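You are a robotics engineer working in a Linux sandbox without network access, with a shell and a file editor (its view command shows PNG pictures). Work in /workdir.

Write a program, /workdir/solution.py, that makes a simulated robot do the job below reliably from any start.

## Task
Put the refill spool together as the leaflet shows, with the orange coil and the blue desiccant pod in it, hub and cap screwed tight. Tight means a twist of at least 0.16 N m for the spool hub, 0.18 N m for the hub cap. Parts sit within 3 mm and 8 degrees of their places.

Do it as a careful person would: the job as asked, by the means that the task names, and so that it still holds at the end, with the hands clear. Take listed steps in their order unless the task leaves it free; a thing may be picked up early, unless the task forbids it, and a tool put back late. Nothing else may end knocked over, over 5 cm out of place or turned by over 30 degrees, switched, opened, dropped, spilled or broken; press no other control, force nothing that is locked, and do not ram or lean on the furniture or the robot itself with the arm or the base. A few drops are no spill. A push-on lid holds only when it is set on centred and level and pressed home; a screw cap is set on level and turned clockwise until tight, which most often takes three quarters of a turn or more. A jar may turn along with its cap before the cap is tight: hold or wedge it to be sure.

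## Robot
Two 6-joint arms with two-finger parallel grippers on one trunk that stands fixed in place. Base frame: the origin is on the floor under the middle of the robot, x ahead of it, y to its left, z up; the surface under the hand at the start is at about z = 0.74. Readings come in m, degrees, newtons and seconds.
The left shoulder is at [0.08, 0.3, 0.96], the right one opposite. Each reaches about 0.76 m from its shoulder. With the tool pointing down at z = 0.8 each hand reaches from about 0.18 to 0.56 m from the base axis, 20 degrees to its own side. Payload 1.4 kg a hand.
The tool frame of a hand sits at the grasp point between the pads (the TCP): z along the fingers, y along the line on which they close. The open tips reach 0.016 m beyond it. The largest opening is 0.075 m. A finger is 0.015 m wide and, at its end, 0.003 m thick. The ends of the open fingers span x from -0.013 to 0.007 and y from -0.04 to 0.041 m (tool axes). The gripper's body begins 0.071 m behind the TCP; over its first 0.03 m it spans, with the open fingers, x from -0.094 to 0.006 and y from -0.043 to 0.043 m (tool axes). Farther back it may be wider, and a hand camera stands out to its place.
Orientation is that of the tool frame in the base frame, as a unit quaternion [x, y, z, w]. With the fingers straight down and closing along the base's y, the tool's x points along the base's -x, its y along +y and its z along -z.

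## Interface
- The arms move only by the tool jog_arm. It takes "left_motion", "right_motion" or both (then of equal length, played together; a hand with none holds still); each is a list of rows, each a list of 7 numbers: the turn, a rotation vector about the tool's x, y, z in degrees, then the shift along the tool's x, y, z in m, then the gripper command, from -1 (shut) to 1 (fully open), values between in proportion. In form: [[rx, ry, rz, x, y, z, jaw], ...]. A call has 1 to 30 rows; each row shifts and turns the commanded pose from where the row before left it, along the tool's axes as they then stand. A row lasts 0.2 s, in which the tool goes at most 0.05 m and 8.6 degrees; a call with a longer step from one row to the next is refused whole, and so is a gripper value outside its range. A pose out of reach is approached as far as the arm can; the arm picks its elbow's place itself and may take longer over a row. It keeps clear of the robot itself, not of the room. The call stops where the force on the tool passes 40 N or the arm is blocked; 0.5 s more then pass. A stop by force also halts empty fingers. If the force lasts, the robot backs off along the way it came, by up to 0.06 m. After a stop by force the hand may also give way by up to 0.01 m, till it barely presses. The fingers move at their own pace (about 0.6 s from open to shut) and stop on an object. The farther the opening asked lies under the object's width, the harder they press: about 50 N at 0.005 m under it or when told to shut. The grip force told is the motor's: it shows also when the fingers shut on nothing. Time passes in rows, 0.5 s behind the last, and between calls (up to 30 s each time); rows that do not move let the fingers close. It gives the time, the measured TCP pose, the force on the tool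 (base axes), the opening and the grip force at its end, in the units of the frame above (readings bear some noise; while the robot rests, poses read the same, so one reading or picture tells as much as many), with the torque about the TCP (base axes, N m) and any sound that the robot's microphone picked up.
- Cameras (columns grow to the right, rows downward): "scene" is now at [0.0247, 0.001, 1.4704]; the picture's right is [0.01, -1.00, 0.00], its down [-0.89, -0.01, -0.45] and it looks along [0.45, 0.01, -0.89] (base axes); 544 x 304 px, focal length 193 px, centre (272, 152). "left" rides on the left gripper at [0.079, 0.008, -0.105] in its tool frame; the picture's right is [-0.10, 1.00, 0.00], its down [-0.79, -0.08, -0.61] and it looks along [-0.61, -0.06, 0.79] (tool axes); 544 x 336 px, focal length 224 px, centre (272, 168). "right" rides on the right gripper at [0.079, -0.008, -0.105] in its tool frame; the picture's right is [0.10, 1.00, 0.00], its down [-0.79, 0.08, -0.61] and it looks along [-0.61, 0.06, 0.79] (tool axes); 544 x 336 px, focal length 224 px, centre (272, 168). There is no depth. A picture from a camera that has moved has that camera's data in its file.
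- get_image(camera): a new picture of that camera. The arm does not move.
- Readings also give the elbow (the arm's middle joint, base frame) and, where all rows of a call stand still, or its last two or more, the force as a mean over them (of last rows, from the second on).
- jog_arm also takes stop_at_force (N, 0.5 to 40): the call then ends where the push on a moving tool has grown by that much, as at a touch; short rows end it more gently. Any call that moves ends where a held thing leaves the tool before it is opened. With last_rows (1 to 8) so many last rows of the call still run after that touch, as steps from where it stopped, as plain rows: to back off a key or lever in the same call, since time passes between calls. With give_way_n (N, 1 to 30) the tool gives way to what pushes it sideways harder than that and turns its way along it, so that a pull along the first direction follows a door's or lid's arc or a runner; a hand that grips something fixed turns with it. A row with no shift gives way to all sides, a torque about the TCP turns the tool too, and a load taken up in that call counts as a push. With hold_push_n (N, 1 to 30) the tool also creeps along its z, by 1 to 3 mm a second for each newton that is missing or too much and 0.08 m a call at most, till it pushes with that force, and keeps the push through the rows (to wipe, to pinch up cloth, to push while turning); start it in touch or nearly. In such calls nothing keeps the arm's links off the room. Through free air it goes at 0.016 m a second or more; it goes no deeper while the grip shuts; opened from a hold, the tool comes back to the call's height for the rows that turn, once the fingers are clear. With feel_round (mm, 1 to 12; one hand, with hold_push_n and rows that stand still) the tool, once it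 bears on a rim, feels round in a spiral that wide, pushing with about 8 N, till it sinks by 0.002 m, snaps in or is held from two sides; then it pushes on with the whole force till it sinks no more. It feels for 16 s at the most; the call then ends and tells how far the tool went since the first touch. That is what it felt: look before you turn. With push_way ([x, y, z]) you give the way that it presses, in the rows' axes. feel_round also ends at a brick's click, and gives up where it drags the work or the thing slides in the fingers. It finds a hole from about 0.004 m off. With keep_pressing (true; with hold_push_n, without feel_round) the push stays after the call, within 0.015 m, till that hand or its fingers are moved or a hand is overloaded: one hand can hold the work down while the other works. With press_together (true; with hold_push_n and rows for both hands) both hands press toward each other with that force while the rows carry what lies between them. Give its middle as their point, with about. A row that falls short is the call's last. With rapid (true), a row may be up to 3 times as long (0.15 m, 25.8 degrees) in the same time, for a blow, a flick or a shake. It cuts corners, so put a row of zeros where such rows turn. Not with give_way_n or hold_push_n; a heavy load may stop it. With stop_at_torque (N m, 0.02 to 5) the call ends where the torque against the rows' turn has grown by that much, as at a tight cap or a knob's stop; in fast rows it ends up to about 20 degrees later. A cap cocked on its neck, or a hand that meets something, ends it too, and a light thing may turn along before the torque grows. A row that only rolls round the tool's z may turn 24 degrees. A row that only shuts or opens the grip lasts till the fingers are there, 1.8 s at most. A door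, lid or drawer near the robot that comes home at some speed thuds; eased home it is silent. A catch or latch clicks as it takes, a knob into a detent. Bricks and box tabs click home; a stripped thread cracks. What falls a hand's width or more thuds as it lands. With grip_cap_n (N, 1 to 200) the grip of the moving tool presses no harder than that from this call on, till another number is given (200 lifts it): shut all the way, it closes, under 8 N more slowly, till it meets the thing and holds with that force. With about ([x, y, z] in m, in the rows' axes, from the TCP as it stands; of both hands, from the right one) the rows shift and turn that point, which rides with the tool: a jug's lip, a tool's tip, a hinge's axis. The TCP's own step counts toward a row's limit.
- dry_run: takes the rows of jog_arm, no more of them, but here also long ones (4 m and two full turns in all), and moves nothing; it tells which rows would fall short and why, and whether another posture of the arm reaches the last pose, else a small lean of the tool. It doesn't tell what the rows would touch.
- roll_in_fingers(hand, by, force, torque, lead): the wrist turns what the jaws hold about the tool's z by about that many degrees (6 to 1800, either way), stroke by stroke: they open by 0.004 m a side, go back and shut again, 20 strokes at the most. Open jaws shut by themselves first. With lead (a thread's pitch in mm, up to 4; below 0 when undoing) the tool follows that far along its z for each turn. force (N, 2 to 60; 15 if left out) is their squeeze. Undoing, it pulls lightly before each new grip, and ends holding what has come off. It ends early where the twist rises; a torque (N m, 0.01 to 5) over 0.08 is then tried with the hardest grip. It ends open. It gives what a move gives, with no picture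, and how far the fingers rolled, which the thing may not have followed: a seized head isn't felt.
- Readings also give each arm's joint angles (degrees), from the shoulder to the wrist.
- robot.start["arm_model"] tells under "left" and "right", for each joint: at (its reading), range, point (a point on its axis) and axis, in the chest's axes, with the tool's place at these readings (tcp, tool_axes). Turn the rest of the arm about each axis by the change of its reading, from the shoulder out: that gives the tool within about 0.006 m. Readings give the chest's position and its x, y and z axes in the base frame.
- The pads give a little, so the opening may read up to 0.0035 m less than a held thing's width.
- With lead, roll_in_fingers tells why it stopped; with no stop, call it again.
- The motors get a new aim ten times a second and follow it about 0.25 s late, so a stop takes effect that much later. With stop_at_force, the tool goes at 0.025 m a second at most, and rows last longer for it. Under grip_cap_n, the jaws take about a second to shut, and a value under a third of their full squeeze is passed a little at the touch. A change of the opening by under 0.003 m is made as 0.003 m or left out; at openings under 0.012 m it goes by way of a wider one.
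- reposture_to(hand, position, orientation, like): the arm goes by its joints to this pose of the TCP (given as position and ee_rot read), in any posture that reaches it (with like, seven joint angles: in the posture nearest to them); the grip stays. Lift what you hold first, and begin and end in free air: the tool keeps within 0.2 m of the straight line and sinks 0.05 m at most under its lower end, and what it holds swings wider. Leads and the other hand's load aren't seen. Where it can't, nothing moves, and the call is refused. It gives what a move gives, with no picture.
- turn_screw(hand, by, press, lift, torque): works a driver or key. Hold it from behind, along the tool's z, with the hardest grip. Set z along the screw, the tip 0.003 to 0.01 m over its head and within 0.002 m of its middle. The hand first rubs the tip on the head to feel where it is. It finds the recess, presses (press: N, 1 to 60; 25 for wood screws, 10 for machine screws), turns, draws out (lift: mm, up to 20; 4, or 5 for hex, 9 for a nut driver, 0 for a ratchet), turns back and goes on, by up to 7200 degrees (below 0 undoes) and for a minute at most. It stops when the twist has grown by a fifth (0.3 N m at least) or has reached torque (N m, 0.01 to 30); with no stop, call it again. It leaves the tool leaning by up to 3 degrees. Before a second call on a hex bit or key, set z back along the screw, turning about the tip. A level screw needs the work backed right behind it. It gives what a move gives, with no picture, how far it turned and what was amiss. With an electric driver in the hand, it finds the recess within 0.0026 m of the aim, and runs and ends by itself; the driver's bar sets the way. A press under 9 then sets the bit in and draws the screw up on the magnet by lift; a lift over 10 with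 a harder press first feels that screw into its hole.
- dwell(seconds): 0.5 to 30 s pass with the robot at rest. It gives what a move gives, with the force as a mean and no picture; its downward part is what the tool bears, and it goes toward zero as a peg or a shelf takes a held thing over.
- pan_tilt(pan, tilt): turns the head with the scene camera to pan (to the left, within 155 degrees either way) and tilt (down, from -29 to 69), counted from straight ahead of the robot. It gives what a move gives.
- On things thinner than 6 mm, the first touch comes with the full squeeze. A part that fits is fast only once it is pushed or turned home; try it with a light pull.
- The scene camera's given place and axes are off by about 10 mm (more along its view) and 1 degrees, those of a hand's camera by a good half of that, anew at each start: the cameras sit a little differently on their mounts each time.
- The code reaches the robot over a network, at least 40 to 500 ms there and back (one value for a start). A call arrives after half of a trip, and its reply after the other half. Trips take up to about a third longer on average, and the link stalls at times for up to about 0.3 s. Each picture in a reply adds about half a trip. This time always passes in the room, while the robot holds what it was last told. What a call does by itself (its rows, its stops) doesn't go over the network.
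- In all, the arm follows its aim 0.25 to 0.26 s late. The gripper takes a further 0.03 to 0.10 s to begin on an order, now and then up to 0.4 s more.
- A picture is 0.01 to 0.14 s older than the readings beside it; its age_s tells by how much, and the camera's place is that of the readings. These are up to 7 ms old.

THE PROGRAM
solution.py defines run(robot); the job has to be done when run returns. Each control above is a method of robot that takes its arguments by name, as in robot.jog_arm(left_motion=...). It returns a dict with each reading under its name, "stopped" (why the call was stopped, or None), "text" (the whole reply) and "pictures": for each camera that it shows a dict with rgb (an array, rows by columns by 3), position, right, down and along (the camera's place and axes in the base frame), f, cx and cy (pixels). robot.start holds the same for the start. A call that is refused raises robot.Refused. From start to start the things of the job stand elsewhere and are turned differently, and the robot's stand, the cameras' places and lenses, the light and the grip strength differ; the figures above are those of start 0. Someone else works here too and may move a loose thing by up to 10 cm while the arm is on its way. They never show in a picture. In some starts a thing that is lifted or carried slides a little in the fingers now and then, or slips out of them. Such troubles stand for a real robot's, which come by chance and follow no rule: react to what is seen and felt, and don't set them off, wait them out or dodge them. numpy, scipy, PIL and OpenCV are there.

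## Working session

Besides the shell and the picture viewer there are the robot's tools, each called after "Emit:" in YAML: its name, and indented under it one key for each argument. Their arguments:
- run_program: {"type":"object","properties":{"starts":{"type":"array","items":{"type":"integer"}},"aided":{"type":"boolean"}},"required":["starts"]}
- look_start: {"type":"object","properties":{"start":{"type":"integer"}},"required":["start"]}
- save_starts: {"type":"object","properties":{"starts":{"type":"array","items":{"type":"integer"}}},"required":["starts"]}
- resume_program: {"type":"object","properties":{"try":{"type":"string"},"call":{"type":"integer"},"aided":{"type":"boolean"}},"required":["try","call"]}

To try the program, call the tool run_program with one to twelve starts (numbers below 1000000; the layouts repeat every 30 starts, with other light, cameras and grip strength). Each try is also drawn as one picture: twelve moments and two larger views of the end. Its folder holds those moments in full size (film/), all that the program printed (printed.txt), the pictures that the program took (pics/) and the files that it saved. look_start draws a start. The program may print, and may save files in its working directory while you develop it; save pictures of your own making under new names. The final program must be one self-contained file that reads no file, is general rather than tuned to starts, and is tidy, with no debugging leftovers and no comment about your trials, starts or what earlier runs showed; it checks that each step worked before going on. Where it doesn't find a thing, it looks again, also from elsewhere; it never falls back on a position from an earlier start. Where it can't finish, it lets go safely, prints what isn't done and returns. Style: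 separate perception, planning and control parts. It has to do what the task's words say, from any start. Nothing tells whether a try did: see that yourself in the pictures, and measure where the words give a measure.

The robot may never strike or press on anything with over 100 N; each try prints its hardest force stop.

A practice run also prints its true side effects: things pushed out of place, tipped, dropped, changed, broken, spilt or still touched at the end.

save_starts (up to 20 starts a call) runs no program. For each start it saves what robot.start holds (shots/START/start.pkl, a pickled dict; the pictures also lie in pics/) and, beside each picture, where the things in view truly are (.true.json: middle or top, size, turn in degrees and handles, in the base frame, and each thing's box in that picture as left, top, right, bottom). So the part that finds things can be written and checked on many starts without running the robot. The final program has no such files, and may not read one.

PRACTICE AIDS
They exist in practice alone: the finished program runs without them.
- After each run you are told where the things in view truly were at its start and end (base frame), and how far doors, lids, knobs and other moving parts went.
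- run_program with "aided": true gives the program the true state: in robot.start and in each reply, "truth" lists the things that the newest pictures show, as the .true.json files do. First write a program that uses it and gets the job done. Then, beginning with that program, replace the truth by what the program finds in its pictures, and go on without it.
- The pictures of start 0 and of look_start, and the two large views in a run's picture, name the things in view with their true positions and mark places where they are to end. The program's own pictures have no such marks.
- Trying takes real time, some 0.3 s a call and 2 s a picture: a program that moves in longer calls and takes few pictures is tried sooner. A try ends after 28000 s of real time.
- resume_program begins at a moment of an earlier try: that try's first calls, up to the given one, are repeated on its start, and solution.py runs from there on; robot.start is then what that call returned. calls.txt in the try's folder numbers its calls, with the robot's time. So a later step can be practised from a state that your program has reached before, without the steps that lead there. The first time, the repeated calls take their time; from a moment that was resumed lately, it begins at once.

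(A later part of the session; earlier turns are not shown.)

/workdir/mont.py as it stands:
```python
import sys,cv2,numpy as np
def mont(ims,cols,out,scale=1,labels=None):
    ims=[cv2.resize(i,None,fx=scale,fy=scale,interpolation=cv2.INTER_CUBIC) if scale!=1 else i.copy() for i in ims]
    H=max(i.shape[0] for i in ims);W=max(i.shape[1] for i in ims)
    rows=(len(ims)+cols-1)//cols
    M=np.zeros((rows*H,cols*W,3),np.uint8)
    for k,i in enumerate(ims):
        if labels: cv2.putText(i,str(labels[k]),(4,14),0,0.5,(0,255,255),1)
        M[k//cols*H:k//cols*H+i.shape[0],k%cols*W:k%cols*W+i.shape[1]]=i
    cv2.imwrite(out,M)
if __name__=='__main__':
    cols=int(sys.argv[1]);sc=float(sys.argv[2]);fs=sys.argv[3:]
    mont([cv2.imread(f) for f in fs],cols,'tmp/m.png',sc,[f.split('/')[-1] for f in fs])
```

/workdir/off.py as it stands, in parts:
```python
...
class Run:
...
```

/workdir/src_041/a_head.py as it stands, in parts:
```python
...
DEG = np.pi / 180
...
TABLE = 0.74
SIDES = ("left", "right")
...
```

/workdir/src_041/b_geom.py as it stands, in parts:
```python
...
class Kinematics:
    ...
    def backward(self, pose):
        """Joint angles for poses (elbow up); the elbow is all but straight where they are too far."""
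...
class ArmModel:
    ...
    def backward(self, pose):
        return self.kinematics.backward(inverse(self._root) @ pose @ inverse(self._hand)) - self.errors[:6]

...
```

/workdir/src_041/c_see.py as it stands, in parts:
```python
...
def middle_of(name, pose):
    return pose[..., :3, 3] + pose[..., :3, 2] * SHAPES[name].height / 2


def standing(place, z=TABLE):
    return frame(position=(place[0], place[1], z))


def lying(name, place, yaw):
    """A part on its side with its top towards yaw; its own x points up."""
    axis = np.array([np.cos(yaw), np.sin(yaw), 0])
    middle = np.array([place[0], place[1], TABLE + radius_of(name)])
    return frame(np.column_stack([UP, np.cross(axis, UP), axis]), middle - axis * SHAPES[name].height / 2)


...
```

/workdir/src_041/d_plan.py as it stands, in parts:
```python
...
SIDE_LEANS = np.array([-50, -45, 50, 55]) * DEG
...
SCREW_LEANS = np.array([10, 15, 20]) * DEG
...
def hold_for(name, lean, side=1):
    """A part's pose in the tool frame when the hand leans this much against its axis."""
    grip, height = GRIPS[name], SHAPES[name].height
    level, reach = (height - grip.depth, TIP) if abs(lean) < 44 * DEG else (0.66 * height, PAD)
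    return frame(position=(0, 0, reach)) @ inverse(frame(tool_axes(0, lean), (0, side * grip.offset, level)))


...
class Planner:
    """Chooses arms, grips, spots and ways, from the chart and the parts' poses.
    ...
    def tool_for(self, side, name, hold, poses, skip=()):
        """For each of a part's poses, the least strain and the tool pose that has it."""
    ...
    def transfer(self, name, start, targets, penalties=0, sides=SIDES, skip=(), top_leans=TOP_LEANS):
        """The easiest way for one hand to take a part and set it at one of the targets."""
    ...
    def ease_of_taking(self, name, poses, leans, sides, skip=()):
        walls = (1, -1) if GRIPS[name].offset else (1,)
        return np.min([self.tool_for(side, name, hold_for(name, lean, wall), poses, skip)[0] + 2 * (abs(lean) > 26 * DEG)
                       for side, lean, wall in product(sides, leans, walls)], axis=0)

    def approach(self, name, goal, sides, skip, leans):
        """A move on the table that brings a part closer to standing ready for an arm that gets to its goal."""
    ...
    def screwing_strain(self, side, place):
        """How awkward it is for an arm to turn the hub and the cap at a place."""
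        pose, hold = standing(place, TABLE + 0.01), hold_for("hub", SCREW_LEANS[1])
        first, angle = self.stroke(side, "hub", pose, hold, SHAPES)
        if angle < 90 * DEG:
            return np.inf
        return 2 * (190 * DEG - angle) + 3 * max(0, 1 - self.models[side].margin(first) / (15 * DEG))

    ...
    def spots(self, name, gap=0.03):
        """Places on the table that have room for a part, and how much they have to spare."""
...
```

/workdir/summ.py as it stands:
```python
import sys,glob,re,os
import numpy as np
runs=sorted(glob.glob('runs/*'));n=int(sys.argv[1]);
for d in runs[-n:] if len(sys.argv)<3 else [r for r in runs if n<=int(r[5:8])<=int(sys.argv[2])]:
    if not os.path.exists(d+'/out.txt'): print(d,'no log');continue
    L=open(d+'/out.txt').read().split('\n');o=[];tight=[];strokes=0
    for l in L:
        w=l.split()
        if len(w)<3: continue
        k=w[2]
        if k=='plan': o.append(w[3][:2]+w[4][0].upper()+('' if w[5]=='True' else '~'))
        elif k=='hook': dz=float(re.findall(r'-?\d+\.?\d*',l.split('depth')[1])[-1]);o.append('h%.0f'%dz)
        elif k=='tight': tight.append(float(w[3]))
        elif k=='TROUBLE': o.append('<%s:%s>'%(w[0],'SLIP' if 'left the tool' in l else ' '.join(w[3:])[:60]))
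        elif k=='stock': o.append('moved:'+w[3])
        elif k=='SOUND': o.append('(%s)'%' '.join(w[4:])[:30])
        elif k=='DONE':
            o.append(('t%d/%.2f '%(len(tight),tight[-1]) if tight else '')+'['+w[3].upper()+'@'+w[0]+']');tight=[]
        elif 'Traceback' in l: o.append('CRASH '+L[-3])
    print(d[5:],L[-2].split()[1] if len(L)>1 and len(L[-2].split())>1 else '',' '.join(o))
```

Emit:
run_program:
  starts: [37,40,45,46,47,48,50,51,52,53,54,55]
  aided: true

```text
start 37: the program ran to its end; ended at 1080 s after 490 calls; force stops 0; side effects: none; picture: runs/045_start37/film.png
truly, at the start (base frame, m): spool base middle [0.509, -0.065, 0.748], turned 38.0 degrees; filament coil middle [0.54, 0.208, 0.757], turned -51.0 degrees; desiccant pod middle [0.439, -0.191, 0.765], turned -163.0 degrees; top flange middle [0.423, -0.315, 0.746], turned 73.0 degrees; spool hub middle [0.385, 0.082, 0.76], turned 55.0 degrees; hub cap middle [0.366, -0.046, 0.75], turned 114.0 degrees; spool leaflet middle [0.743, -0.135, 0.873], turned -90.0 degrees
truly, at the end (base frame, m): spool base middle [0.519, -0.067, 0.748], turned 22.0 degrees; filament coil middle [0.52, -0.067, 0.761], turned -84.0 degrees; top flange middle [0.519, -0.067, 0.784], turned 90.0 degrees; spool hub middle [0.519, -0.067, 0.775], turned 119.0 degrees; hub cap middle [0.519, -0.067, 0.8], turned 71.0 degrees
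The spool is put together, with hub and cap screwed tight.

start 40: the program ran to its end; ended at 979 s after 551 calls; force stops 0; side effects: none; picture: runs/045_start40/film.png
truly, at the start (base frame, m): spool base middle [0.435, -0.011, 0.748], turned 40.0 degrees; filament coil middle [0.513, 0.293, 0.757], turned 4.0 degrees; desiccant pod middle [0.628, -0.111, 0.765], turned 70.0 degrees; top flange middle [0.495, -0.257, 0.746], turned -123.0 degrees; spool hub middle [0.487, 0.122, 0.76], turned 13.0 degrees; hub cap middle [0.351, -0.208, 0.75], turned -4.0 degrees
truly, at the end (base frame, m): spool base middle [0.431, -0.01, 0.748], turned 30.0 degrees; filament coil middle [0.431, -0.01, 0.761], turned -45.0 degrees; desiccant pod middle [0.431, -0.009, 0.782], turned -152.0 degrees; top flange middle [0.431, -0.01, 0.784], turned -89.0 degrees; spool hub middle [0.431, -0.01, 0.775], turned 138.0 degrees; hub cap middle [0.431, -0.01, 0.8], turned -17.0 degrees
The spool is put together, with hub and cap screwed tight.

start 45: the program ran to its end; ended at 1206 s after 595 calls; force stops 0; side effects: none; picture: runs/045_start45/film.png
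truly, at the start (base frame, m): spool base middle [0.502, -0.133, 0.748], turned -6.0 degrees; filament coil middle [0.572, 0.246, 0.757], turned 111.0 degrees; desiccant pod middle [0.522, 0.053, 0.765], turned -2.0 degrees; top flange middle [0.455, -0.377, 0.746], turned 126.0 degrees; spool hub middle [0.369, 0.221, 0.76], turned 101.0 degrees; hub cap middle [0.352, -0.063, 0.75], turned -17.0 degrees
truly, at the end (base frame, m): spool base middle [0.372, 0.081, 0.748], turned -8.0 degrees; filament coil middle [0.371, 0.081, 0.761], turned 47.0 degrees; top flange middle [0.372, 0.081, 0.784], turned -169.0 degrees; hub cap middle [0.372, 0.081, 0.8], turned -28.0 degrees
The spool is put together, with hub and cap screwed tight.

start 46: the program ran to its end; ended at 904 s after 484 calls; force stops 0; side effects: none; picture: runs/045_start46/film.png
truly, at the start (base frame, m): spool base middle [0.362, 0.164, 0.748], turned -128.0 degrees; filament coil middle [0.566, 0.245, 0.757], turned -48.0 degrees; desiccant pod middle [0.385, 0.029, 0.765], turned -74.0 degrees; top flange middle [0.488, -0.304, 0.746], turned -52.0 degrees; spool hub middle [0.449, 0.42, 0.76], turned -27.0 degrees; hub cap middle [0.533, 0.085, 0.75], turned 136.0 degrees
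truly, at the end (base frame, m): spool base middle [0.357, 0.168, 0.748], turned -162.0 degrees; top flange middle [0.357, 0.168, 0.784], turned 2.0 degrees; hub cap middle [0.357, 0.168, 0.8], turned 113.0 degrees
The spool is put together, with hub and cap screwed tight.

start 47: the program ran to its end; ended at 1069 s after 626 calls; force stops 0; side effects: none; picture: runs/045_start47/film.png
truly, at the start (base frame, m): spool base middle [0.569, -0.11, 0.748], turned 22.0 degrees; filament coil middle [0.576, 0.188, 0.757], turned -156.0 degrees; desiccant pod middle [0.411, -0.205, 0.765], turned 102.0 degrees; top flange middle [0.621, -0.303, 0.746], turned -102.0 degrees; spool hub middle [0.4, -0.092, 0.76], turned 98.0 degrees; hub cap middle [0.468, -0.452, 0.75], turned -166.0 degrees
truly, at the end (base frame, m): spool base middle [0.457, 0.038, 0.748], turned 7.0 degrees; filament coil middle [0.457, 0.038, 0.761], turned 147.0 degrees; top flange middle [0.457, 0.038, 0.784], turned -67.0 degrees; spool hub middle [0.457, 0.038, 0.775], turned 14.0 degrees; hub cap middle [0.457, 0.038, 0.8], turned -126.0 degrees
The spool is put together, with hub and cap screwed tight.

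start 48: the program ran to its end; ended at 918 s after 512 calls; force stops 0; side effects: none; picture: runs/045_start48/film.png
truly, at the start (base frame, m): spool base middle [0.592, -0.142, 0.748], turned -177.0 degrees; filament coil middle [0.523, 0.083, 0.757], turned 95.0 degrees; desiccant pod middle [0.492, -0.363, 0.765], turned -87.0 degrees; top flange middle [0.351, -0.199, 0.746], turned 89.0 degrees; spool hub middle [0.385, 0.094, 0.76], turned 60.0 degrees; hub cap middle [0.508, -0.479, 0.75], turned -78.0 degrees
truly, at the end (base frame, m): spool base middle [0.403, -0.033, 0.748], turned 172.0 degrees; filament coil middle [0.403, -0.033, 0.761], turned 35.0 degrees; top flange middle [0.403, -0.033, 0.784], turned 100.0 degrees; spool hub middle [0.403, -0.033, 0.775], turned 100.0 degrees; hub cap middle [0.403, -0.033, 0.8], turned -43.0 degrees
The spool is put together, with hub and cap screwed tight.

start 50: the program ran to its end; ended at 2705 s after 1652 calls; force stops 0; side effects: none; picture: runs/045_start50/film.png
truly, at the start (base frame, m): spool base middle [0.458, 0.056, 0.748], turned -75.0 degrees; filament coil middle [0.349, 0.24, 0.757], turned 79.0 degrees; desiccant pod middle [0.296, -0.036, 0.765], turned -17.0 degrees; top flange middle [0.467, -0.158, 0.746], turned -142.0 degrees; spool hub middle [0.421, 0.356, 0.76], turned -61.0 degrees; hub cap middle [0.271, -0.177, 0.75], turned 80.0 degrees
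truly, at the end (base frame, m): spool base middle [0.366, 0.079, 0.748], turned -87.0 degrees; filament coil middle [0.366, 0.079, 0.761], turned 56.0 degrees; desiccant pod middle [0.296, -0.036, 0.765], turned -17.0 degrees; top flange middle [0.467, -0.158, 0.746], turned -142.0 degrees; spool hub middle [0.311, 0.282, 0.76], turned 30.0 degrees; hub cap middle [0.271, -0.177, 0.75], turned 80.0 degrees
Not fitted: hub, pod, flange, cap; the hub could not be taken.

start 51: the program ran to its end; ended at 967 s after 499 calls; force stops 0; side effects: none; picture: runs/045_start51/film.png
truly, at the start (base frame, m): spool base middle [0.479, -0.113, 0.748], turned 172.0 degrees; filament coil middle [0.444, 0.058, 0.757], turned 11.0 degrees; desiccant pod middle [0.467, -0.297, 0.765], turned 54.0 degrees; top flange middle [0.537, -0.47, 0.746], turned -162.0 degrees; spool hub middle [0.47, 0.185, 0.76], turned 59.0 degrees; hub cap middle [0.367, -0.316, 0.75], turned -6.0 degrees
truly, at the end (base frame, m): spool base middle [0.473, -0.119, 0.748], turned 162.0 degrees; filament coil middle [0.474, -0.119, 0.761], turned -20.0 degrees; desiccant pod middle [0.474, -0.118, 0.782], turned 73.0 degrees; top flange middle [0.474, -0.119, 0.784], turned -125.0 degrees; spool hub middle [0.473, -0.119, 0.775], turned -122.0 degrees; hub cap middle [0.473, -0.119, 0.8], turned -3.0 degrees
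The spool is put together, with hub and cap screwed tight.

start 52: the program ran to its end; ended at 1020 s after 499 calls; force stops 0; side effects: none; picture: runs/045_start52/film.png
truly, at the start (base frame, m): spool base middle [0.524, 0.007, 0.748], turned 153.0 degrees; filament coil middle [0.372, 0.208, 0.757], turned -34.0 degrees; desiccant pod middle [0.391, -0.107, 0.765], turned -146.0 degrees; top flange middle [0.537, -0.216, 0.746], turned 79.0 degrees; spool hub middle [0.511, 0.203, 0.76], turned -153.0 degrees; hub cap middle [0.33, 0.012, 0.75], turned 115.0 degrees
truly, at the end (base frame, m): spool base middle [0.45, -0.008, 0.748], turned 140.0 degrees; filament coil middle [0.449, -0.009, 0.761], turned -68.0 degrees; desiccant pod middle [0.449, -0.009, 0.782], turned -135.0 degrees; top flange middle [0.45, -0.009, 0.784], turned 99.0 degrees; spool hub middle [0.45, -0.008, 0.775], turned 49.0 degrees; hub cap middle [0.45, -0.008, 0.8], turned 76.0 degrees
The spool is put together, with hub and cap screwed tight.

start 53: the program ran to its end; ended at 1121 s after 536 calls; force stops 0; side effects: none; picture: runs/045_start53/film.png
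truly, at the start (base frame, m): spool base middle [0.533, 0.164, 0.748], turned 90.0 degrees; filament coil middle [0.358, 0.226, 0.757], turned 143.0 degrees; desiccant pod middle [0.29, -0.14, 0.765], turned -145.0 degrees; top flange middle [0.532, -0.22, 0.746], turned -17.0 degrees; spool hub middle [0.405, 0.035, 0.76], turned -103.0 degrees; hub cap middle [0.367, -0.075, 0.75], turned 19.0 degrees
truly, at the end (base frame, m): spool base middle [0.542, 0.163, 0.748], turned 60.0 degrees; filament coil middle [0.543, 0.163, 0.761], turned 114.0 degrees; top flange middle [0.543, 0.163, 0.784], turned 40.0 degrees; hub cap middle [0.542, 0.163, 0.8], turned 28.0 degrees
The spool is put together, with hub and cap screwed tight.

start 54: the program ran to its end; ended at 1134 s after 566 calls; force stops 0; side effects: none; picture: runs/045_start54/film.png
truly, at the start (base frame, m): spool base middle [0.558, 0.106, 0.748], turned 135.0 degrees; filament coil middle [0.615, 0.382, 0.757], turned -68.0 degrees; desiccant pod middle [0.535, -0.055, 0.765], turned 27.0 degrees; top flange middle [0.532, -0.185, 0.746], turned 172.0 degrees; spool hub middle [0.404, 0.208, 0.76], turned -15.0 degrees; hub cap middle [0.399, -0.199, 0.75], turned 152.0 degrees
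truly, at the end (base frame, m): spool base middle [0.409, -0.019, 0.748], turned 78.0 degrees; filament coil middle [0.408, -0.02, 0.761], turned -137.0 degrees; desiccant pod middle [0.409, -0.02, 0.782], turned 31.0 degrees; top flange middle [0.408, -0.02, 0.784], turned -169.0 degrees; spool hub middle [0.409, -0.019, 0.775], turned 112.0 degrees; hub cap middle [0.409, -0.019, 0.8], turned 154.0 degrees
The spool is put together, with hub and cap screwed tight.

start 55: the program ran to its end; ended at 1058 s after 508 calls; force stops 0; side effects: none; picture: runs/045_start55/film.png
truly, at the start (base frame, m): spool base middle [0.409, 0.038, 0.748], turned -78.0 degrees; filament coil middle [0.592, -0.005, 0.757], turned -55.0 degrees; desiccant pod middle [0.439, -0.302, 0.765], turned -19.0 degrees; top flange middle [0.586, -0.27, 0.746], turned -157.0 degrees; spool hub middle [0.411, 0.175, 0.76], turned 42.0 degrees; hub cap middle [0.393, -0.422, 0.75], turned -82.0 degrees
truly, at the end (base frame, m): spool base middle [0.407, 0.042, 0.748], turned -89.0 degrees; filament coil middle [0.407, 0.043, 0.761], turned -70.0 degrees; top flange middle [0.407, 0.043, 0.784], turned -123.0 degrees; spool hub middle [0.407, 0.042, 0.775], turned 130.0 degrees; hub cap middle [0.407, 0.042, 0.8], turned -36.0 degrees
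The spool is put together, with hub and cap screwed tight.
```

```bash
cd /workdir; python3 summ.py 12 | cut -c1-700; grep -h -E " depth (hub|cap)|CLEAR" runs/045_*/out.txt | cut -c1-110
```

```text
045_start37 1070s [BASE@61] coL [COIL@92] huR~ huR h10 t4/0.45 [HUB@268] poR poR h11 [POD@298] flR h8 [FLANGE@336] caR h6 t4/0.41 [CAP@487]
045_start40 971s [BASE@62] coL [COIL@94] huL~ huL~ huL h11 t1/0.48 [HUB@276] poR poR <294:SLIP> poR~ poR~ poR poR h14 [POD@377] flR h12 [FLANGE@415] caR h7 t2/0.44 [CAP@548]
045_start45 1198s baR [BASE@86] coL <100:SLIP> coL [COIL@135] huL~ huL h12 t7/0.49 [HUB@330] poL poR h9 [POD@368] flR <386:SLIP> flR <411:SLIP> flR h12 [FLANGE@453] caR caL h7 t4/0.38 [CAP@592]
045_start46 896s [BASE@62] coL [COIL@90] huL~ huL~ huL h12 t5/0.40 [HUB@284] poL h14 [POD@311] flR h11 [FLANGE@351] caL h8 t3/0.40 [CAP@481]
045_start47 1058s baR [BASE@85] coL [COIL@108] huL~ huL~ huL h12 t8/0.45 [HUB@321] poR poR h8 [POD@358] flR h14 [FLANGE@398] caR h7 t37/0.28 [CAP@622]
045_start48 910s baR baR [BASE@85] coL [COIL@112] huL~ huL huL h11 t6/0.58 [HUB@306] poR poR h10 [POD@343] flR h10 [FLANGE@376] caR h7 t2/0.40 [CAP@509]
045_start50 2694s baL [BASE@84] coL [COIL@112] huL~ huL~ huL~ huL~ huL~ huL~ huL~ huL~ huL~ huL~ huL~ huL~ <331:the hub could not be taken> huL~ huL~ huL~ huL~ huL~ huL~ huL~ huL~ huL~ huL~ huL~ huL~ <552:the hub could not be taken> huL~ huL~ huL~ huL~ huL~ huL~ huL~ huL~ huL~ huL~ huL~ huL~ <770:the hub could not be taken> huL~ huL~ huL~ huL~ huL~ huL~ huL~ huL~ huL~ huL~ huL~ huL~ <989:the hub could not be taken> huL~ huL~ huL~ huL~ huL~ huL~ huL~ huL~ huL~ huL~ huL~ huL~ <1209:the hub could not be taken> huL~ huL~ huL~ huL~ huL~ huL~ huL~ huL~ huL~ huL~ huL~ huL~ <1425:the hub could not be taken> huL~ huL~ huL~ huL~ huL~ huL~ huL~ huL~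 huL~ huL~ huL~ huL~ <1648:the hub could not be taken>
045_start51 958s [BASE@61] coR [COIL@87] huL~ huL~ huR~ huR huR h11 t2/0.52 [HUB@288] poR poR h11 [POD@319] flR h10 [FLANGE@358] caR h6 t4/0.33 [CAP@496]
045_start52 1011s baL [BASE@84] coL [COIL@111] huL~ huL h10 t4/0.52 [HUB@281] poR poL h12 [POD@319] flR h9 [FLANGE@359] caR h7 t3/0.46 [CAP@496]
045_start53 1112s [BASE@61] coL [COIL@87] huR~ huL~ huL h13 t8/0.47 [HUB@302] poL poL h12 [POD@340] flR~ flL h11 [FLANGE@400] caL h7 t3/0.40 [CAP@533]
045_start54 1125s baL [BASE@82] coL <102:SLIP> coL [COIL@140] huL~ huR~ huR h11 t8/0.44 [HUB@349] poR h12 [POD@382] flR h11 [FLANGE@416] caR caR h8 t6/0.38 [CAP@563]
045_start55 1048s [BASE@62] coL [COIL@106] huL~ huL~ huL h11 t4/0.42 [HUB@290] poR poR h11 [POD@326] flR h11 [FLANGE@365] caR caR h6 t3/0.40 [CAP@505]
262 586s hold hub CLEAR s0.85 n62 [ 4.5  1.1 -3.  -0.7  0.1] at [513.  -66.  766.3] err [ 1. -1. -9.] tilt 0
262 586s depth hub 13.6901
481 1060s hold cap CLEAR s0.98 n56 [-0.6  0.9 -0.3 -0.3  0.4] at [518.  -72.4 794.5] err [-1. -5. -6.] tilt 0
481 1060s depth cap 11.3463
270 481s hold hub CLEAR s0.69 n50 [ 1.3 -0.6 -2.7  0.1  1.3] at [430.2  -9.8 768.9] err [ 0.  0. -6.] tilt 0
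270 481s depth hub 13.7124
542 964s hold cap CLEAR s0.89 n51 [-0.8  0.9 -1.2 -0.1  0.5] at [428.7 -13.  792.8] err [-2. -3. -7.] tilt 0
542 964s depth cap 11.4583
303 614s hold hub CLEAR s0.46 n33 [-0.1 -1.   1.4 -0.  -1.3] at [361.1  80.  771.7] err [-20.  -3.  -3.] tilt 
586 1189s hold cap CLEAR s0.94 n50 [ 0.  -0.1 -0.   0.   1.3] at [351.7  80.1 793.3] err [-19.  -1.  -7.] tilt
586 1189s depth cap 14.0086
256 480s hold hub CLEAR s0.46 n33 [-1.5 -1.9  0.6 -1.7  0.1] at [345.5 168.4 770.5] err [-14.   2.  -4.] tilt 
475 888s hold cap CLEAR s0.85 n47 [ 0.4  0.4 -1.1  0.   1.4] at [343.2 171.8 793. ] err [-14.   4.  -7.] tilt 
475 888s depth cap 11.7293
291 518s hold hub CLEAR s0.58 n42 [ 1.4 -1.5 -1.6 -0.9  1.2] at [455.9  44.2 768.2] err [-7.  3. -7.] tilt 0
616 1050s hold cap CLEAR s0.95 n53 [-1.4  0.6 -0.4  0.1  0.8] at [446.7  38.3 794.4] err [-10.   0.  -6.] tilt
616 1050s depth cap 13.9589
277 498s hold hub CLEAR s0.65 n48 [ 3.  -0.7 -2.4 -0.3  0.2] at [399.  -30.8 765.9] err [-6.  5. -9.] tilt 0
503 902s hold cap CLEAR s0.89 n50 [ 0.4  0.2 -0.2  0.1  1.1] at [392.1 -34.8 796.9] err [-11.  -2.  -3.] tilt 
503 902s depth cap 12.2871
282 556s hold hub CLEAR s0.72 n58 [ 2.9  0.2 -3.5  0.8  0.5] at [ 475.9 -117.3  766.9] err [-0. -3. -8.] tilt 
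282 556s depth hub 12.0586
490 950s hold cap CLEAR s0.88 n50 [-2.3 -0.4 -0.4  0.   1.9] at [ 470.  -124.7  794.9] err [-3. -6. -5.] tilt 
490 950s depth cap 12.639
275 564s hold hub CLEAR s0.78 n62 [ 3.  -1.4 -3.8  0.5  1.4] at [463.7  -0.2 767.8] err [ 9.  1. -7.] tilt 0
275 564s depth hub 9.4735
490 1002s hold cap CLEAR s0.95 n52 [-0.6 -1.1 -0.3  0.3  2. ] at [454.8 -13.2 796.6] err [ 5. -4. -3.] tilt 0
490 1002s depth cap 12.816
274 577s hold hub CLEAR s0.61 n46 [ 1.1 -1.1 -1.  -0.1  1.6] at [540.6 162.5 766.7] err [ 4. -1. -8.] tilt 0
527 1102s hold cap CLEAR s0.94 n51 [ 0.9 -0.5 -0.   0.3 -0.3] at [544.6 162.8 794.1] err [ 3. -0. -6.] tilt 0
527 1102s depth cap 13.5054
320 652s hold hub CLEAR s0.45 n32 [ 0.1  1.3 -1.9  1.   0. ] at [418.5  -5.3 769.8] err [-2.  4. -5.] tilt 0
557 1116s hold cap CLEAR s0.91 n50 [-1.   1.8 -1.  -0.1  0.5] at [407.4 -17.6 795.1] err [-2.  1. -5.] tilt 0
557 1116s depth cap 13.8206
284 594s hold hub CLEAR s0.76 n57 [ 3.1 -0.9 -3.2 -0.   0.6] at [408.1  47.6 766.5] err [-4.  8. -8.] tilt 0
284 594s depth hub 11.9973
499 1038s hold cap CLEAR s0.84 n48 [-0.6 -4.6 -0.4 -0.6  0.6] at [399.9  43.5 797.6] err [-7.  2. -2.] tilt 0
499 1038s depth cap 9.4612
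```

```bash
cd /workdir && sed -n 20,110p runs/045_start50/out.txt | cut -c1-190
```

```text
100 193s sight base s0.91 n72 [-0.8 -1.2  0.2 -0.2  0. ] at [370.3  80.6 749.3] err [ 2. -0.  1.] tilt 0
108 207s down coil [ 0.6   0.1  -1.05] [ 0.22 -0.18  2.33]
112 212s sight base s0.97 n57 [-0.1 -0.6  0.  -0.1  0. ] at [370.2  80.  749.1] err [4. 1. 1.] tilt 0
112 212s sight coil SEAT s0.91 n116 [-1.1  1.1  0.9 -0.4  0.1] at [369.2  81.2 761.6] err [3. 2. 1.] tilt 0
112 212s DUMP coil
112 212s DONE coil base [366.  79. 748.] y-87.0 t0 coil [366.  79. 761.] y56.0 t0 hub [421. 356. 760.] y-61.0 t90 pod [296. -36. 765.] y-17.0 t0 flange [ 467. -158.  746.] y-142.0 t0 cap [ 2
118 223s sight hub s0.88 n105 [ 13.4 -34.5  18.7 -50.  -27.9] at [425.6 357.5 758.7] err [ 5.  2. -1.] tilt 90
121 227s sight hub s0.88 n100 [-3.9  0.4  2.3 -0.7  0.1] at [422.  358.1 761.2] err [1. 2. 1.] tilt 90
121 227s marks [np.float32(0.0011672132), np.float32(0.04549991)]
121 227s plan hub left False 8.1523 [  6.  37.  17. -57.  -8. -64.] [ -9.  19.  48. -72.  -7. -48.]
124 234s sight hub s0.92 n106 [ 2.4 -2.2 -1.6 -0.4 -0.2] at [424.2 355.8 759.5] err [ 3. -0. -1.] tilt 90
126 237s sight hub s0.82 n92 [-0.8 -0.6 -0.1  0.1  0. ] at [423.5 355.2 759.4] err [ 3. -1. -1.] tilt 90
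130 245s grip hub [-0.57 -0.76 -0.69] 0.0396 50.6
132 247s hold hub  s0.80 n99 [ 0.5  0.3 -0.  -0.7 -0.7] at [426.9 356.5 789.3] err [ 3. -0. -2.] tilt 90
135 252s hold hub  s0.81 n101 [-0.2 -0.  -0.2 -0.   0.1] at [310.3 280.8 790.1] err [ 2. -1. -1.] tilt 90
137 256s down hub [ 1.45 -0.22 -0.03] [-1.98  0.67 -0.67]
140 262s plan hub left False 8.0595 [ -9.  19.  48. -72.  -7. -48.] [ -9.  19.  48. -72.  -7. -48.]
143 265s sight hub s0.96 n110 [ 2.   4.6 -1.1 -0.3 -0.2] at [311.9 284.5 759.2] err [ 3.  2. -1.] tilt 90
145 268s sight hub s0.94 n105 [-0.7 -1.3  0.5 -0.1 -0.1] at [311.2 283.2 759.7] err [ 2.  0. -0.] tilt 90
148 274s grip hub [ 0.41 -0.36  0.55] 0.0396 50.6
150 277s hold hub  s0.85 n105 [ 0.3 -0.6  0.7 -0.7 -0.4] at [315.6 282.4 791.9] err [ 3. -2. -1.] tilt 89
153 280s hold hub  s0.84 n103 [ 0.2 -0.   0.1 -0.  -0. ] at [315.2 279.9 791.4] err [ 2. -1. -2.] tilt 90
155 285s down hub [ 0.93 -0.41  0.4 ] [-1.55  0.4  -0.87]
158 290s plan hub left False 8.0595 [ -9.  19.  48. -72.  -7. -48.] [ -9.  19.  48. -72.  -7. -48.]
161 294s sight hub s0.89 n102 [ 2.1  4.4 -0.9 -0.3 -0.2] at [312.  284.3 759.3] err [ 2.  1. -1.] tilt 90
163 296s sight hub s0.87 n97 [-0.2 -0.2  0.5 -0.2 -0.1] at [311.7 284.  759.8] err [ 2.  1. -0.] tilt 90
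166 302s grip hub [ 0.28 -0.32 -0.03] 0.0396 51.3
168 305s hold hub  s0.89 n109 [ 0.2 -0.6  1.  -0.7 -0.3] at [316.1 283.2 791.5] err [ 2. -1. -1.] tilt 90
171 308s hold hub  s0.84 n103 [ 0.2 -0.   0.2 -0.1 -0.1] at [315.2 281.  791.3] err [ 2. -2. -2.] tilt 90
173 313s down hub [ 0.37  0.25 -0.36] [-1.49 -0.27 -0.67]
176 318s plan hub left False 8.0595 [ -9.  19.  48. -72.  -7. -48.] [ -9.  19.  48. -72.  -7. -48.]
179 322s sight hub s0.94 n108 [ 2.6  3.7 -1.3 -0.7 -0.2] at [312.4 283.6 758.9] err [ 2.  2. -1.] tilt 90
181 324s sight hub s0.91 n101 [-0.7 -0.9  1.  -0.1 -0.1] at [311.6 282.6 759.8] err [ 2.  1. -0.] tilt 90
183 329s grip hub [ 0.57 -0.02  0.32] 0.0396 51.5
185 332s hold hub  s0.93 n114 [ 0.2 -0.7  0.5 -0.6 -0.3] at [316.4 282.3 791.8] err [ 2.  0. -1.] tilt 89
188 335s hold hub  s0.89 n110 [ 0.  -0.   0.1 -0.1 -0. ] at [315.2 280.4 791.3] err [ 2. -2. -1.] tilt 89
190 340s down hub [ 0.5   0.23 -0.11] [-1.14 -0.1  -0.75]
193 345s plan hub left False 8.0595 [ -9.  19.  48. -72.  -7. -48.] [ -9.  19.  48. -72.  -7. -48.]
196 349s sight hub s0.95 n108 [ 1.2  2.1 -0.4 -0.6 -0.2] at [311.  281.9 759.8] err [ 2.  1. -0.] tilt 90
198 351s sight hub s0.91 n102 [-0.3 -1.3 -0.1 -0.2 -0.1] at [310.6 280.6 759.7] err [ 2. -0. -0.] tilt 90
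202 359s grip hub [-0.11  0.26  0.5 ] 0.0396 50.4
204 362s hold hub  s0.85 n106 [ 0.3 -0.6  0.3 -0.6 -0.3] at [315.  279.9 790.8] err [ 2. -1. -1.] tilt 90
207 365s hold hub  s0.82 n102 [ 0.2  0.   0.2 -0.  -0.1] at [313.2 280.5 790.7] err [ 2. -1. -1.] tilt 90
209 369s down hub [ 0.12  0.14 -0.82] [-1.01  0.49 -0.79]
212 374s plan hub left False 8.0595 [ -9.  19.  48. -72.  -7. -48.] [ -9.  19.  48. -72.  -7. -48.]
215 378s sight hub s0.96 n110 [ 0.1  2.4 -1.  -0.5 -0.2] at [309.9 282.2 759.2] err [ 3.  0. -1.] tilt 90
217 381s sight hub s0.88 n98 [-0.3 -0.4  0.7 -0.3 -0.1] at [309.4 281.7 759.8] err [ 2. -0. -0.] tilt 90
219 386s grip hub [ 0.38  0.33 -0.26] 0.0396 51.4
221 388s hold hub  s0.85 n106 [ 0.3 -0.7  0.7 -0.7 -0.6] at [314.6 280.9 792.2] err [ 3. -1. -1.] tilt 89
224 391s hold hub  s0.80 n100 [ 0.3 -0.   0.3 -0.1 -0.2] at [313.1 280.2 790.9] err [ 2. -2. -1.] tilt 89
226 396s down hub [ 0.04 -0.43 -1.13] [ 0.28  0.27 -1.02]
229 401s plan hub left False 8.0595 [ -9.  19.  48. -72.  -7. -48.] [ -9.  19.  48. -72.  -7. -48.]
232 405s sight hub s0.83 n95 [ 2.   2.6 -0.5 -1.1 -0.2] at [311.5 282.3 759.7] err [ 3.  1. -0.] tilt 90
234 408s sight hub s0.93 n104 [-0.6 -0.5  0.1  0.1 -0.1] at [311.  281.9 759.8] err [ 2.  1. -0.] tilt 90
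236 413s grip hub [ 0.53 -0.13  0.26] 0.0396 50.7
238 415s hold hub  s0.91 n112 [ 0.1 -1.   1.1 -0.6 -0.4] at [315.6 280.8 791.7] err [ 2. -1. -1.] tilt 89
241 419s hold hub  s0.83 n102 [ 0.3 -0.   0.3 -0.1 -0.1] at [314.5 279.9 791.3] err [ 3. -2. -2.] tilt 90
243 424s down hub [-0.1   0.1  -1.01] [-0.48 -0.41 -1.04]
246 429s plan hub left False 8.0595 [ -9.  19.  48. -72.  -7. -48.] [ -9.  19.  48. -72.  -7. -48.]
249 433s sight hub s0.97 n111 [ 1.9  2.5 -0.8 -0.6 -0.2] at [311.7 282.4 759.4] err [ 3.  1. -1.] tilt 90
251 435s sight hub s0.95 n106 [-0.4 -0.9  0.5 -0.3 -0.1] at [311.2 281.4 759.8] err [ 2.  0. -0.] tilt 90
253 440s grip hub [0.68 0.51 0.97] 0.0396 51.3
255 442s hold hub  s0.83 n102 [ 0.7 -1.1  0.5 -0.7 -0.6] at [314.7 280.2 791. ] err [ 3. -1. -1.] tilt 89
258 445s hold hub  s0.82 n102 [ 0.  -0.   0.  -0.1  0. ] at [314.  279.7 791. ] err [ 2. -1. -1.] tilt 90
260 450s down hub [-0.14 -0.34 -0.8 ] [-0.31  0.18 -0.8 ]
263 455s plan hub left False 8.0595 [ -9.  19.  48. -72.  -7. -48.] [ -9.  19.  48. -72.  -7. -48.]
266 459s sight hub s0.95 n109 [-0.5  1.3 -1.  -0.5 -0.2] at [309.3 281.2 759.2] err [ 2.  1. -1.] tilt 90
268 462s sight hub s0.93 n103 [-0.5 -0.6  0.3 -0.  -0. ] at [308.7 280.6 759.5] err [ 2.  1. -0.] tilt 90
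270 466s grip hub [-0.38  0.36  0.59] 0.0396 51.3
272 469s hold hub  s0.84 n103 [ 0.1 -0.3  0.5 -0.7 -0.4] at [313.4 280.3 791.3] err [ 2. -1. -1.] tilt 89
275 472s hold hub  s0.79 n97 [ 0.3 -0.   0.3 -0.1 -0.1] at [312.3 279.9 790.4] err [ 2. -1. -2.] tilt 90
277 477s down hub [ 0.16 -0.17 -0.4 ] [-0.29 -0.23 -0.66]
280 482s plan hub left False 8.0595 [ -9.  19.  48. -72.  -7. -48.] [ -9.  19.  48. -72.  -7. -48.]
283 486s sight hub s0.96 n110 [-1.5  0.9 -0.8 -0.2 -0.2] at [308.5 280.9 759.4] err [ 2.  1. -1.] tilt 90
285 488s sight hub s0.96 n107 [-0.3 -0.3  0.5 -0.  -0.1] at [308.1 280.6 759.9] err [ 2.  1. -0.] tilt 90
287 493s grip hub [-0.19 -0.13  0.07] 0.0396 50.5
289 496s hold hub  s0.82 n102 [ 0.4 -0.4  0.5 -0.4 -0.4] at [313.3 279.7 791.4] err [ 2. -0. -1.] tilt 89
292 499s hold hub  s0.83 n103 [ 0.2 -0.   0.2 -0.1 -0. ] at [312.1 279.7 790.1] err [ 2. -0. -2.] tilt 90
294 504s down hub [ 0.09  0.32 -0.42] [-0.83 -0.09 -1.02]
297 509s plan hub left False 8.0595 [ -9.  19.  48. -72.  -7. -48.] [ -9.  19.  48. -72.  -7. -48.]
300 513s sight hub s0.93 n107 [-1.2  0.9 -0.6 -0.4 -0.2] at [308.6 280.8 759.6] err [ 3.  1. -0.] tilt 90
302 515s sight hub s0.87 n97 [-0.4 -1.1  0.2 -0.1 -0.1] at [308.2 279.7 759.7] err [ 2. -0. -0.] tilt 90
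304 520s grip hub [ 0.3  -0.35  0.84] 0.0396 51.1
306 522s hold hub  s0.86 n106 [ 0.6 -0.7  0.6 -0.8 -0.6] at [313.  279.7 790.5] err [ 3. -0. -2.] tilt 90
309 526s hold hub  s0.85 n105 [ 0.1 -0.   0.1 -0.  -0.1] at [313.1 279.2 790.2] err [ 2. -1. -2.] tilt 90
311 530s down hub [ 0.54  0.1  -0.71] [-1.07  0.09 -0.68]
314 535s plan hub left False 8.0595 [ -9.  19.  48. -72.  -7. -48.] [ -9.  19.  48. -72.  -7. -48.]
317 539s sight hub s0.93 n108 [-2.1  1.1 -0.6 -0.4 -0.2] at [307.7 281.  759.6] err [ 3.  1. -0.] tilt 90
319 542s sight hub s0.93 n103 [-0.5 -0.8  0.1 -0.  -0.2] at [307.2 280.2 759.6] err [ 2.  0. -0.] tilt 90
321 546s grip hub [-0.1   0.51  0.27] 0.0396 50.6
323 549s hold hub  s0.87 n108 [ 0.  -0.3  0.2 -0.7 -0.4] at [313.1 279.9 791.4] err [ 2. -0. -2.] tilt 90
```

```bash
cd /workdir && cat > t34.py <<'E'
from off import *
R=Run('045_start50','coil');w=R.w
poses=dict(w['poses']);poses['hub']=lying('hub',(.311,.282),30*DEG)
for flip in (0,1):
    poses['hub']=lying('hub',(.311,.282),(30+180*flip)*DEG)
    P=Planner({s:a['model'] for s,a in w['arms'].items()},w['chart'],poses)
    goal=standing(poses['base'][:2,3],TABLE+.008)
    print({s:P.screwing_strain(s,goal[:2,3]) for s in SIDES})
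    for sides in (['left'],['right'],SIDES):
        name='hub';start=poses[name];places,spare=P.spots(name)
        crowding = 2 * np.maximum(0, 1 - spare / 0.04) + 2 * np.linalg.norm(places - goal[:2, 3], axis=1)
        targets = np.array([standing(place) for place in places])
        ease = P.ease_of_taking(name, targets, SCREW_LEANS[1::2], sides)
        plan = P.transfer(name, start, targets, crowding + ease)
        print(flip,sides,len(places),np.isfinite(ease).sum(),plan and (plan.cost,plan.side,plan.target[:2,3]))
        a=P.approach(name,goal,sides,['base','coil'],SCREW_LEANS);print('   ',a and (a.cost,a.side,a.target[:3,3],a.target[:3,2]))
print({k:v[:3,3] for k,v in poses.items()})
E
ulimit -v 3000000; timeout 500 python3 t34.py
```

```text
{'left': np.float64(0.3490658503988664), 'right': np.float64(0.0)}
0 ['left'] 160 88 None
    (np.float64(8.882843726297457), 'left', array([0.3 , 0.3 , 0.76]), array([ 0.5 , -0.87,  0.  ]))
0 ['right'] 160 59 None
    (np.float64(10.909121845703266), 'left', array([0.51, 0.01, 0.76]), array([-0.87, -0.5 ,  0.  ]))
0 ('left', 'right') 160 146 None
    (np.float64(8.882843726297457), 'left', array([0.3 , 0.3 , 0.76]), array([ 0.5 , -0.87,  0.  ]))
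{'left': np.float64(0.3490658503988664), 'right': np.float64(0.0)}
1 ['left'] 160 88 None
    (np.float64(7.744981415979552), 'left', array([0.46, 0.32, 0.76]), array([-1.,  0.,  0.]))
1 ['right'] 160 59 None
    (np.float64(10.739644981543048), 'left', array([0.46, 0.32, 0.76]), array([-1.,  0.,  0.]))
1 ('left', 'right') 160 146 None
    (np.float64(7.744981415979552), 'left', array([0.46, 0.32, 0.76]), array([-1.,  0.,  0.]))
{'cap': array([ 0.26, -0.18,  0.74]), 'hub': array([0.33, 0.3 , 0.76]), 'flange': array([ 0.47, -0.16,  0.74]), 'pod': array([ 0.3 , -0.04,  0.74]), 'base': array([0.37, 0.08, 0.74]), 'coil': array([0.37, 0.08, 0.74])}
```

```bash
cd /workdir && grep -E " tight | run |grip cap|DONE cap" runs/045_start47/out.txt | tail -82 | cut -c1-130
```

```text
279 505s run 47 0.2165 8.1284 hub [463.  41. 775.] y66.0 t0 base [463.  41. 748.] y41.0 t0
285 511s tight 0.1053 hub [463.  41. 775.] y63.0 t0 base [463.  41. 748.] y41.0 t0 turned 714
286 513s tight 0.1696 hub [463.  41. 775.] y59.0 t0 base [463.  41. 748.] y41.0 t0 turned 718
287 514s tight 0.2085 hub [463.  41. 775.] y56.0 t0 base [463.  41. 748.] y41.0 t0 turned 722
288 516s tight 0.2245 hub [463.  41. 775.] y52.0 t0 base [463.  41. 748.] y41.0 t0 turned 726
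289 517s tight 0.1913 hub [463.  41. 775.] y48.0 t0 base [463.  41. 748.] y41.0 t0 turned 730
290 518s tight 0.4771 hub [463.  41. 775.] y46.0 t0 base [463.  41. 748.] y39.0 t0 turned 734
308 544s run 73 0.3448 12.4118 hub [460.  42. 775.] y23.0 t0 base [460.  42. 748.] y16.0 t0
314 551s tight 0.2956 hub [459.  43. 775.] y21.0 t0 base [459.  43. 748.] y14.0 t0 turned 763
315 552s tight 0.4451 hub [458.  43. 775.] y18.0 t0 base [458.  43. 748.] y11.0 t0 turned 767
412 726s grip cap [-1.07  1.11 -0.14] 0.049 53.2
434 768s run -26 0.0889 52.4235 cap [462.  47. 805.] y-130.0 t0 base [462.  47. 748.] y11.0 t0
435 771s run -51 0.1356 52.0967 cap [462.  46. 805.] y-155.0 t0 base [462.  47. 748.] y11.0 t0
436 773s run -72 0.1843 52.2902 cap [462.  46. 805.] y-175.0 t0 base [462.  46. 748.] y11.0 t0
447 791s grip cap [ 0.51 -0.59  1.16] 0.049 52.6
453 797s tight 0.0035 cap [462.  46. 805.] y-178.0 t0 base [462.  46. 748.] y11.0 t0 turned 74
454 798s tight -0.0445 cap [462.  46. 805.] y178.0 t0 base [462.  46. 748.] y11.0 t0 turned 78
455 800s tight -0.0249 cap [462.  46. 805.] y174.0 t0 base [462.  46. 748.] y11.0 t0 turned 82
456 801s tight 0.0279 cap [462.  46. 805.] y170.0 t0 base [462.  46. 748.] y11.0 t0 turned 86
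457 803s tight 0.0113 cap [462.  46. 805.] y166.0 t0 base [462.  46. 748.] y11.0 t0 turned 90
458 804s tight -0.0017 cap [462.  46. 805.] y162.0 t0 base [462.  46. 748.] y11.0 t0 turned 94
459 805s tight -0.0225 cap [462.  46. 805.] y158.0 t0 base [462.  46. 748.] y11.0 t0 turned 98
460 807s tight 0.0004 cap [462.  46. 805.] y154.0 t0 base [462.  46. 748.] y11.0 t0 turned 102
461 808s tight -0.018 cap [462.  46. 804.] y150.0 t0 base [462.  46. 748.] y11.0 t0 turned 106
462 810s tight -0.0194 cap [462.  45. 804.] y146.0 t0 base [462.  46. 748.] y11.0 t0 turned 110
463 811s tight -0.0151 cap [462.  45. 804.] y142.0 t0 base [462.  45. 748.] y11.0 t0 turned 114
464 813s tight -0.0261 cap [462.  45. 804.] y138.0 t0 base [462.  45. 748.] y11.0 t0 turned 118
465 814s tight -0.0144 cap [462.  45. 804.] y134.0 t0 base [462.  45. 748.] y11.0 t0 turned 122
466 816s tight 0.0019 cap [462.  45. 804.] y130.0 t0 base [462.  45. 748.] y11.0 t0 turned 126
467 817s tight -0.0011 cap [462.  45. 804.] y126.0 t0 base [462.  45. 748.] y11.0 t0 turned 130
468 818s tight 0.0042 cap [462.  45. 804.] y122.0 t0 base [462.  45. 748.] y11.0 t0 turned 134
469 820s tight 0.0232 cap [462.  45. 804.] y118.0 t0 base [462.  45. 748.] y11.0 t0 turned 138
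482 840s grip cap [ 0.66 -0.92  0.98] 0.049 53.0
486 846s run 23 0.066 48.9197 cap [462.  44. 804.] y94.0 t0 base [462.  44. 748.] y11.0 t0
487 848s run -1 0.1116 49.2598 cap [462.  44. 804.] y69.0 t0 base [462.  44. 748.] y11.0 t0
488 850s run -26 0.0972 48.7777 cap [462.  44. 804.] y44.0 t0 base [462.  44. 748.] y11.0 t0
489 853s run -50 0.1091 48.4623 cap [461.  44. 804.] y19.0 t0 base [462.  44. 748.] y11.0 t0
490 855s run -61 0.1147 48.7134 cap [461.  44. 804.] y9.0 t0 base [461.  44. 748.] y11.0 t0
503 875s grip cap [2.58 1.47 5.7 ] 0.049 52.7
507 880s run 33 0.0849 48.9937 cap [460.  43. 803.] y-15.0 t0 base [460.  43. 748.] y11.0 t0
508 883s run 8 0.0638 48.9858 cap [460.  43. 803.] y-40.0 t0 base [460.  43. 748.] y11.0 t0
509 885s run -16 0.1195 48.9522 cap [460.  43. 803.] y-65.0 t0 base [460.  43. 748.] y11.0 t0
510 888s run -40 0.1953 48.6015 cap [460.  43. 803.] y-89.0 t0 base [460.  43. 748.] y10.0 t0
523 908s grip cap [ 1.15 -0.9  -1.38] 0.049 53.3
529 915s tight -0.0788 cap [459.  42. 803.] y-93.0 t0 base [460.  42. 748.] y10.0 t0 turned 352
530 916s tight -0.025 cap [459.  42. 803.] y-97.0 t0 base [459.  42. 748.] y10.0 t0 turned 356
531 918s tight -0.0275 cap [459.  42. 803.] y-101.0 t0 base [459.  42. 748.] y10.0 t0 turned 360
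532 919s tight -0.0456 cap [459.  42. 803.] y-105.0 t0 base [459.  42. 748.] y10.0 t0 turned 364
533 920s tight -0.027 cap [459.  42. 803.] y-109.0 t0 base [459.  42. 748.] y10.0 t0 turned 368
534 922s tight -0.0102 cap [459.  42. 803.] y-113.0 t0 base [459.  42. 748.] y10.0 t0 turned 372
535 923s tight -0.0028 cap [459.  42. 803.] y-117.0 t0 base [459.  42. 748.] y10.0 t0 turned 376
536 924s tight -0.0099 cap [459.  42. 803.] y-121.0 t0 base [459.  42. 748.] y10.0 t0 turned 380
537 926s tight -0.0096 cap [459.  42. 803.] y-124.0 t0 base [459.  42. 748.] y10.0 t0 turned 384
538 927s tight -0.0123 cap [459.  42. 803.] y-129.0 t0 base [459.  42. 748.] y10.0 t0 turned 388
539 929s tight -0.0443 cap [459.  42. 803.] y-133.0 t0 base [459.  42. 748.] y10.0 t0 turned 392
540 930s tight -0.008 cap [459.  42. 802.] y-136.0 t0 base [459.  42. 748.] y10.0 t0 turned 396
541 932s tight -0.0255 cap [459.  42. 803.] y-141.0 t0 base [459.  42. 748.] y10.0 t0 turned 400
542 933s tight -0.069 cap [459.  42. 802.] y-145.0 t0 base [459.  42. 748.] y10.0 t0 turned 404
543 934s tight -0.0255 cap [459.  42. 802.] y-148.0 t0 base [459.  42. 748.] y10.0 t0 turned 408
544 936s tight -0.01 cap [459.  41. 802.] y-152.0 t0 base [459.  42. 748.] y10.0 t0 turned 412
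545 937s tight -0.0376 cap [459.  41. 802.] y-157.0 t0 base [459.  41. 748.] y10.0 t0 turned 416
558 958s grip cap [1.36 1.44 5.  ] 0.049 52.7
562 963s run 43 0.1167 48.8593 cap [458.  41. 802.] y179.0 t0 base [458.  41. 748.] y10.0 t0
563 966s run 18 0.0542 48.9234 cap [458.  41. 802.] y154.0 t0 base [458.  41. 748.] y10.0 t0
564 968s run -6 0.0666 48.564 cap [458.  41. 802.] y129.0 t0 base [458.  41. 748.] y10.0 t0
565 970s run -30 0.1107 48.3625 cap [458.  41. 802.] y105.0 t0 base [458.  41. 748.] y10.0 t0
566 973s run -56 0.1223 48.2633 cap [458.  41. 802.] y79.0 t0 base [458.  41. 748.] y10.0 t0
567 975s run -71 0.169 48.2211 cap [458.  40. 802.] y65.0 t0 base [458.  40. 748.] y10.0 t0
580 996s grip cap [-1.01 -1.83 -3.19] 0.049 52.6
584 1001s run 53 0.0264 49.6679 cap [458.  40. 801.] y40.0 t0 base [458.  40. 748.] y10.0 t0
585 1003s run 28 0.0546 49.6621 cap [458.  40. 801.] y15.0 t0 base [458.  40. 748.] y10.0 t0
586 1006s run 4 0.0802 49.1914 cap [458.  40. 801.] y-9.0 t0 base [458.  40. 748.] y10.0 t0
587 1008s run -21 0.0698 49.0987 cap [458.  40. 801.] y-34.0 t0 base [458.  40. 748.] y10.0 t0
588 1010s run -45 0.1223 48.8459 cap [457.  40. 801.] y-59.0 t0 base [457.  40. 748.] y10.0 t0
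589 1013s run -71 0.1358 48.5827 cap [457.  39. 800.] y-84.0 t0 base [457.  40. 748.] y10.0 t0
590 1015s run -81 0.1587 48.3791 cap [457.  39. 800.] y-94.0 t0 base [457.  39. 748.] y10.0 t0
603 1036s grip cap [-0.36 -0.64  0.59] 0.049 53.3
607 1041s run 45 0.3272 49.7784 cap [458.  39. 800.] y-117.0 t0 base [458.  39. 748.] y8.0 t0
613 1047s tight 0.2559 cap [457.  38. 800.] y-118.0 t0 base [457.  38. 748.] y8.0 t0 turned 745
614 1049s tight 0.3184 cap [457.  38. 800.] y-122.0 t0 base [457.  38. 748.] y8.0 t0 turned 749
615 1050s tight 0.2825 cap [457.  38. 800.] y-126.0 t0 base [457.  38. 748.] y7.0 t0 turned 753
622 1058s DONE cap base [457.  38. 748.] y7.0 t0 coil [457.  38. 761.] y147.0 t0 hub [457.  38. 775.] y14.0 t0 pod [457.  37. 782.
```

```bash
cd /workdir && cat > t34.py <<'E'
from off import *
R=Run('045_start50','coil');w=R.w
poses=dict(w['poses']);name='hub'
for yaw in (30,210):
    poses['hub']=start=lying('hub',(.31,.28),yaw*DEG)
    P=Planner({s:a['model'] for s,a in w['arms'].items()},w['chart'],poses)
    goal=standing(poses['base'][:2,3],TABLE+.008)
    places,spare=P.spots(name);targets = np.array([standing(place) for place in places])
    for side in SIDES:
        for lean in SIDE_LEANS:
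            hold=hold_for(name,lean)
            (t,),(pick,)=P.tool_for(side,name,hold,start[None]);s,_=P.tool_for(side,name,hold,targets)
            print(yaw,side,round(lean/DEG),t,np.isfinite(s).sum(),s.min(),(P.models[side].backward(pick)/DEG).round())
    a=P.approach(name,goal,SIDES,['base','coil'],SCREW_LEANS);print('   ',a and (a.cost,a.side,middle_of(name,a.target),a.target[:3,2]))
E
ulimit -v 3000000; timeout 500 python3 t34.py
```

```text
30 left -50 inf 97 1.9025187161358341 [   4.   42.   17.  -21.  -16. -156.]
30 left -45 inf 97 0.3796087829542374 [   5.   46.   12.  -15.  -17. -158.]
30 left 50 inf 103 0.38429594473004375 [  8. 126. -66.  83. -13. 167.]
30 left 55 1.77374370030421 0 inf [  7.  55.   3. -24. -11.  22.]
30 right -50 inf 64 1.9078852452158337 [ 63.  83. -65.  18.  20. 154.]
30 right -45 inf 64 0.3816245244846399 [ 62.  84. -65.  23.  22. 156.]
30 right 50 inf 85 0.3729673628924263 [  61.  109.  -65.  101.   17. -157.]
30 right 55 inf 0 inf [  61.  111.  -65.  104.   15. -155.]
    (np.float64(8.885162887942444), 'left', array([0.31, 0.28, 0.76]), array([ 0.5 , -0.87,  0.  ]))
210 left -50 inf 97 1.9025187161358341 [ -20.   11.   74. -112.   30.   46.]
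210 left -45 inf 97 0.3796087829542374 [ -24.   13.   76. -120.   35.   47.]
210 left 50 inf 103 0.38429594473004375 [ -40.  124.    4. -291.   39.  -61.]
210 left 55 inf 0 inf [ -37.  126.   -1. -289.   33.  -58.]
210 right -50 inf 64 1.9078852452158337 [ 73.  76. -54. -54. -26. -36.]
210 right -45 inf 64 0.3816245244846399 [ 74.  71. -41. -66. -30. -35.]
210 right 50 inf 85 0.3729673628924263 [  78.  123.  -65. -208.  -29.   39.]
210 right 55 inf 0 inf [  77.  123.  -65. -212.  -26.   40.]
    (np.float64(7.747448901931422), 'left', array([0.43, 0.32, 0.76]), array([-1.,  0.,  0.]))
```

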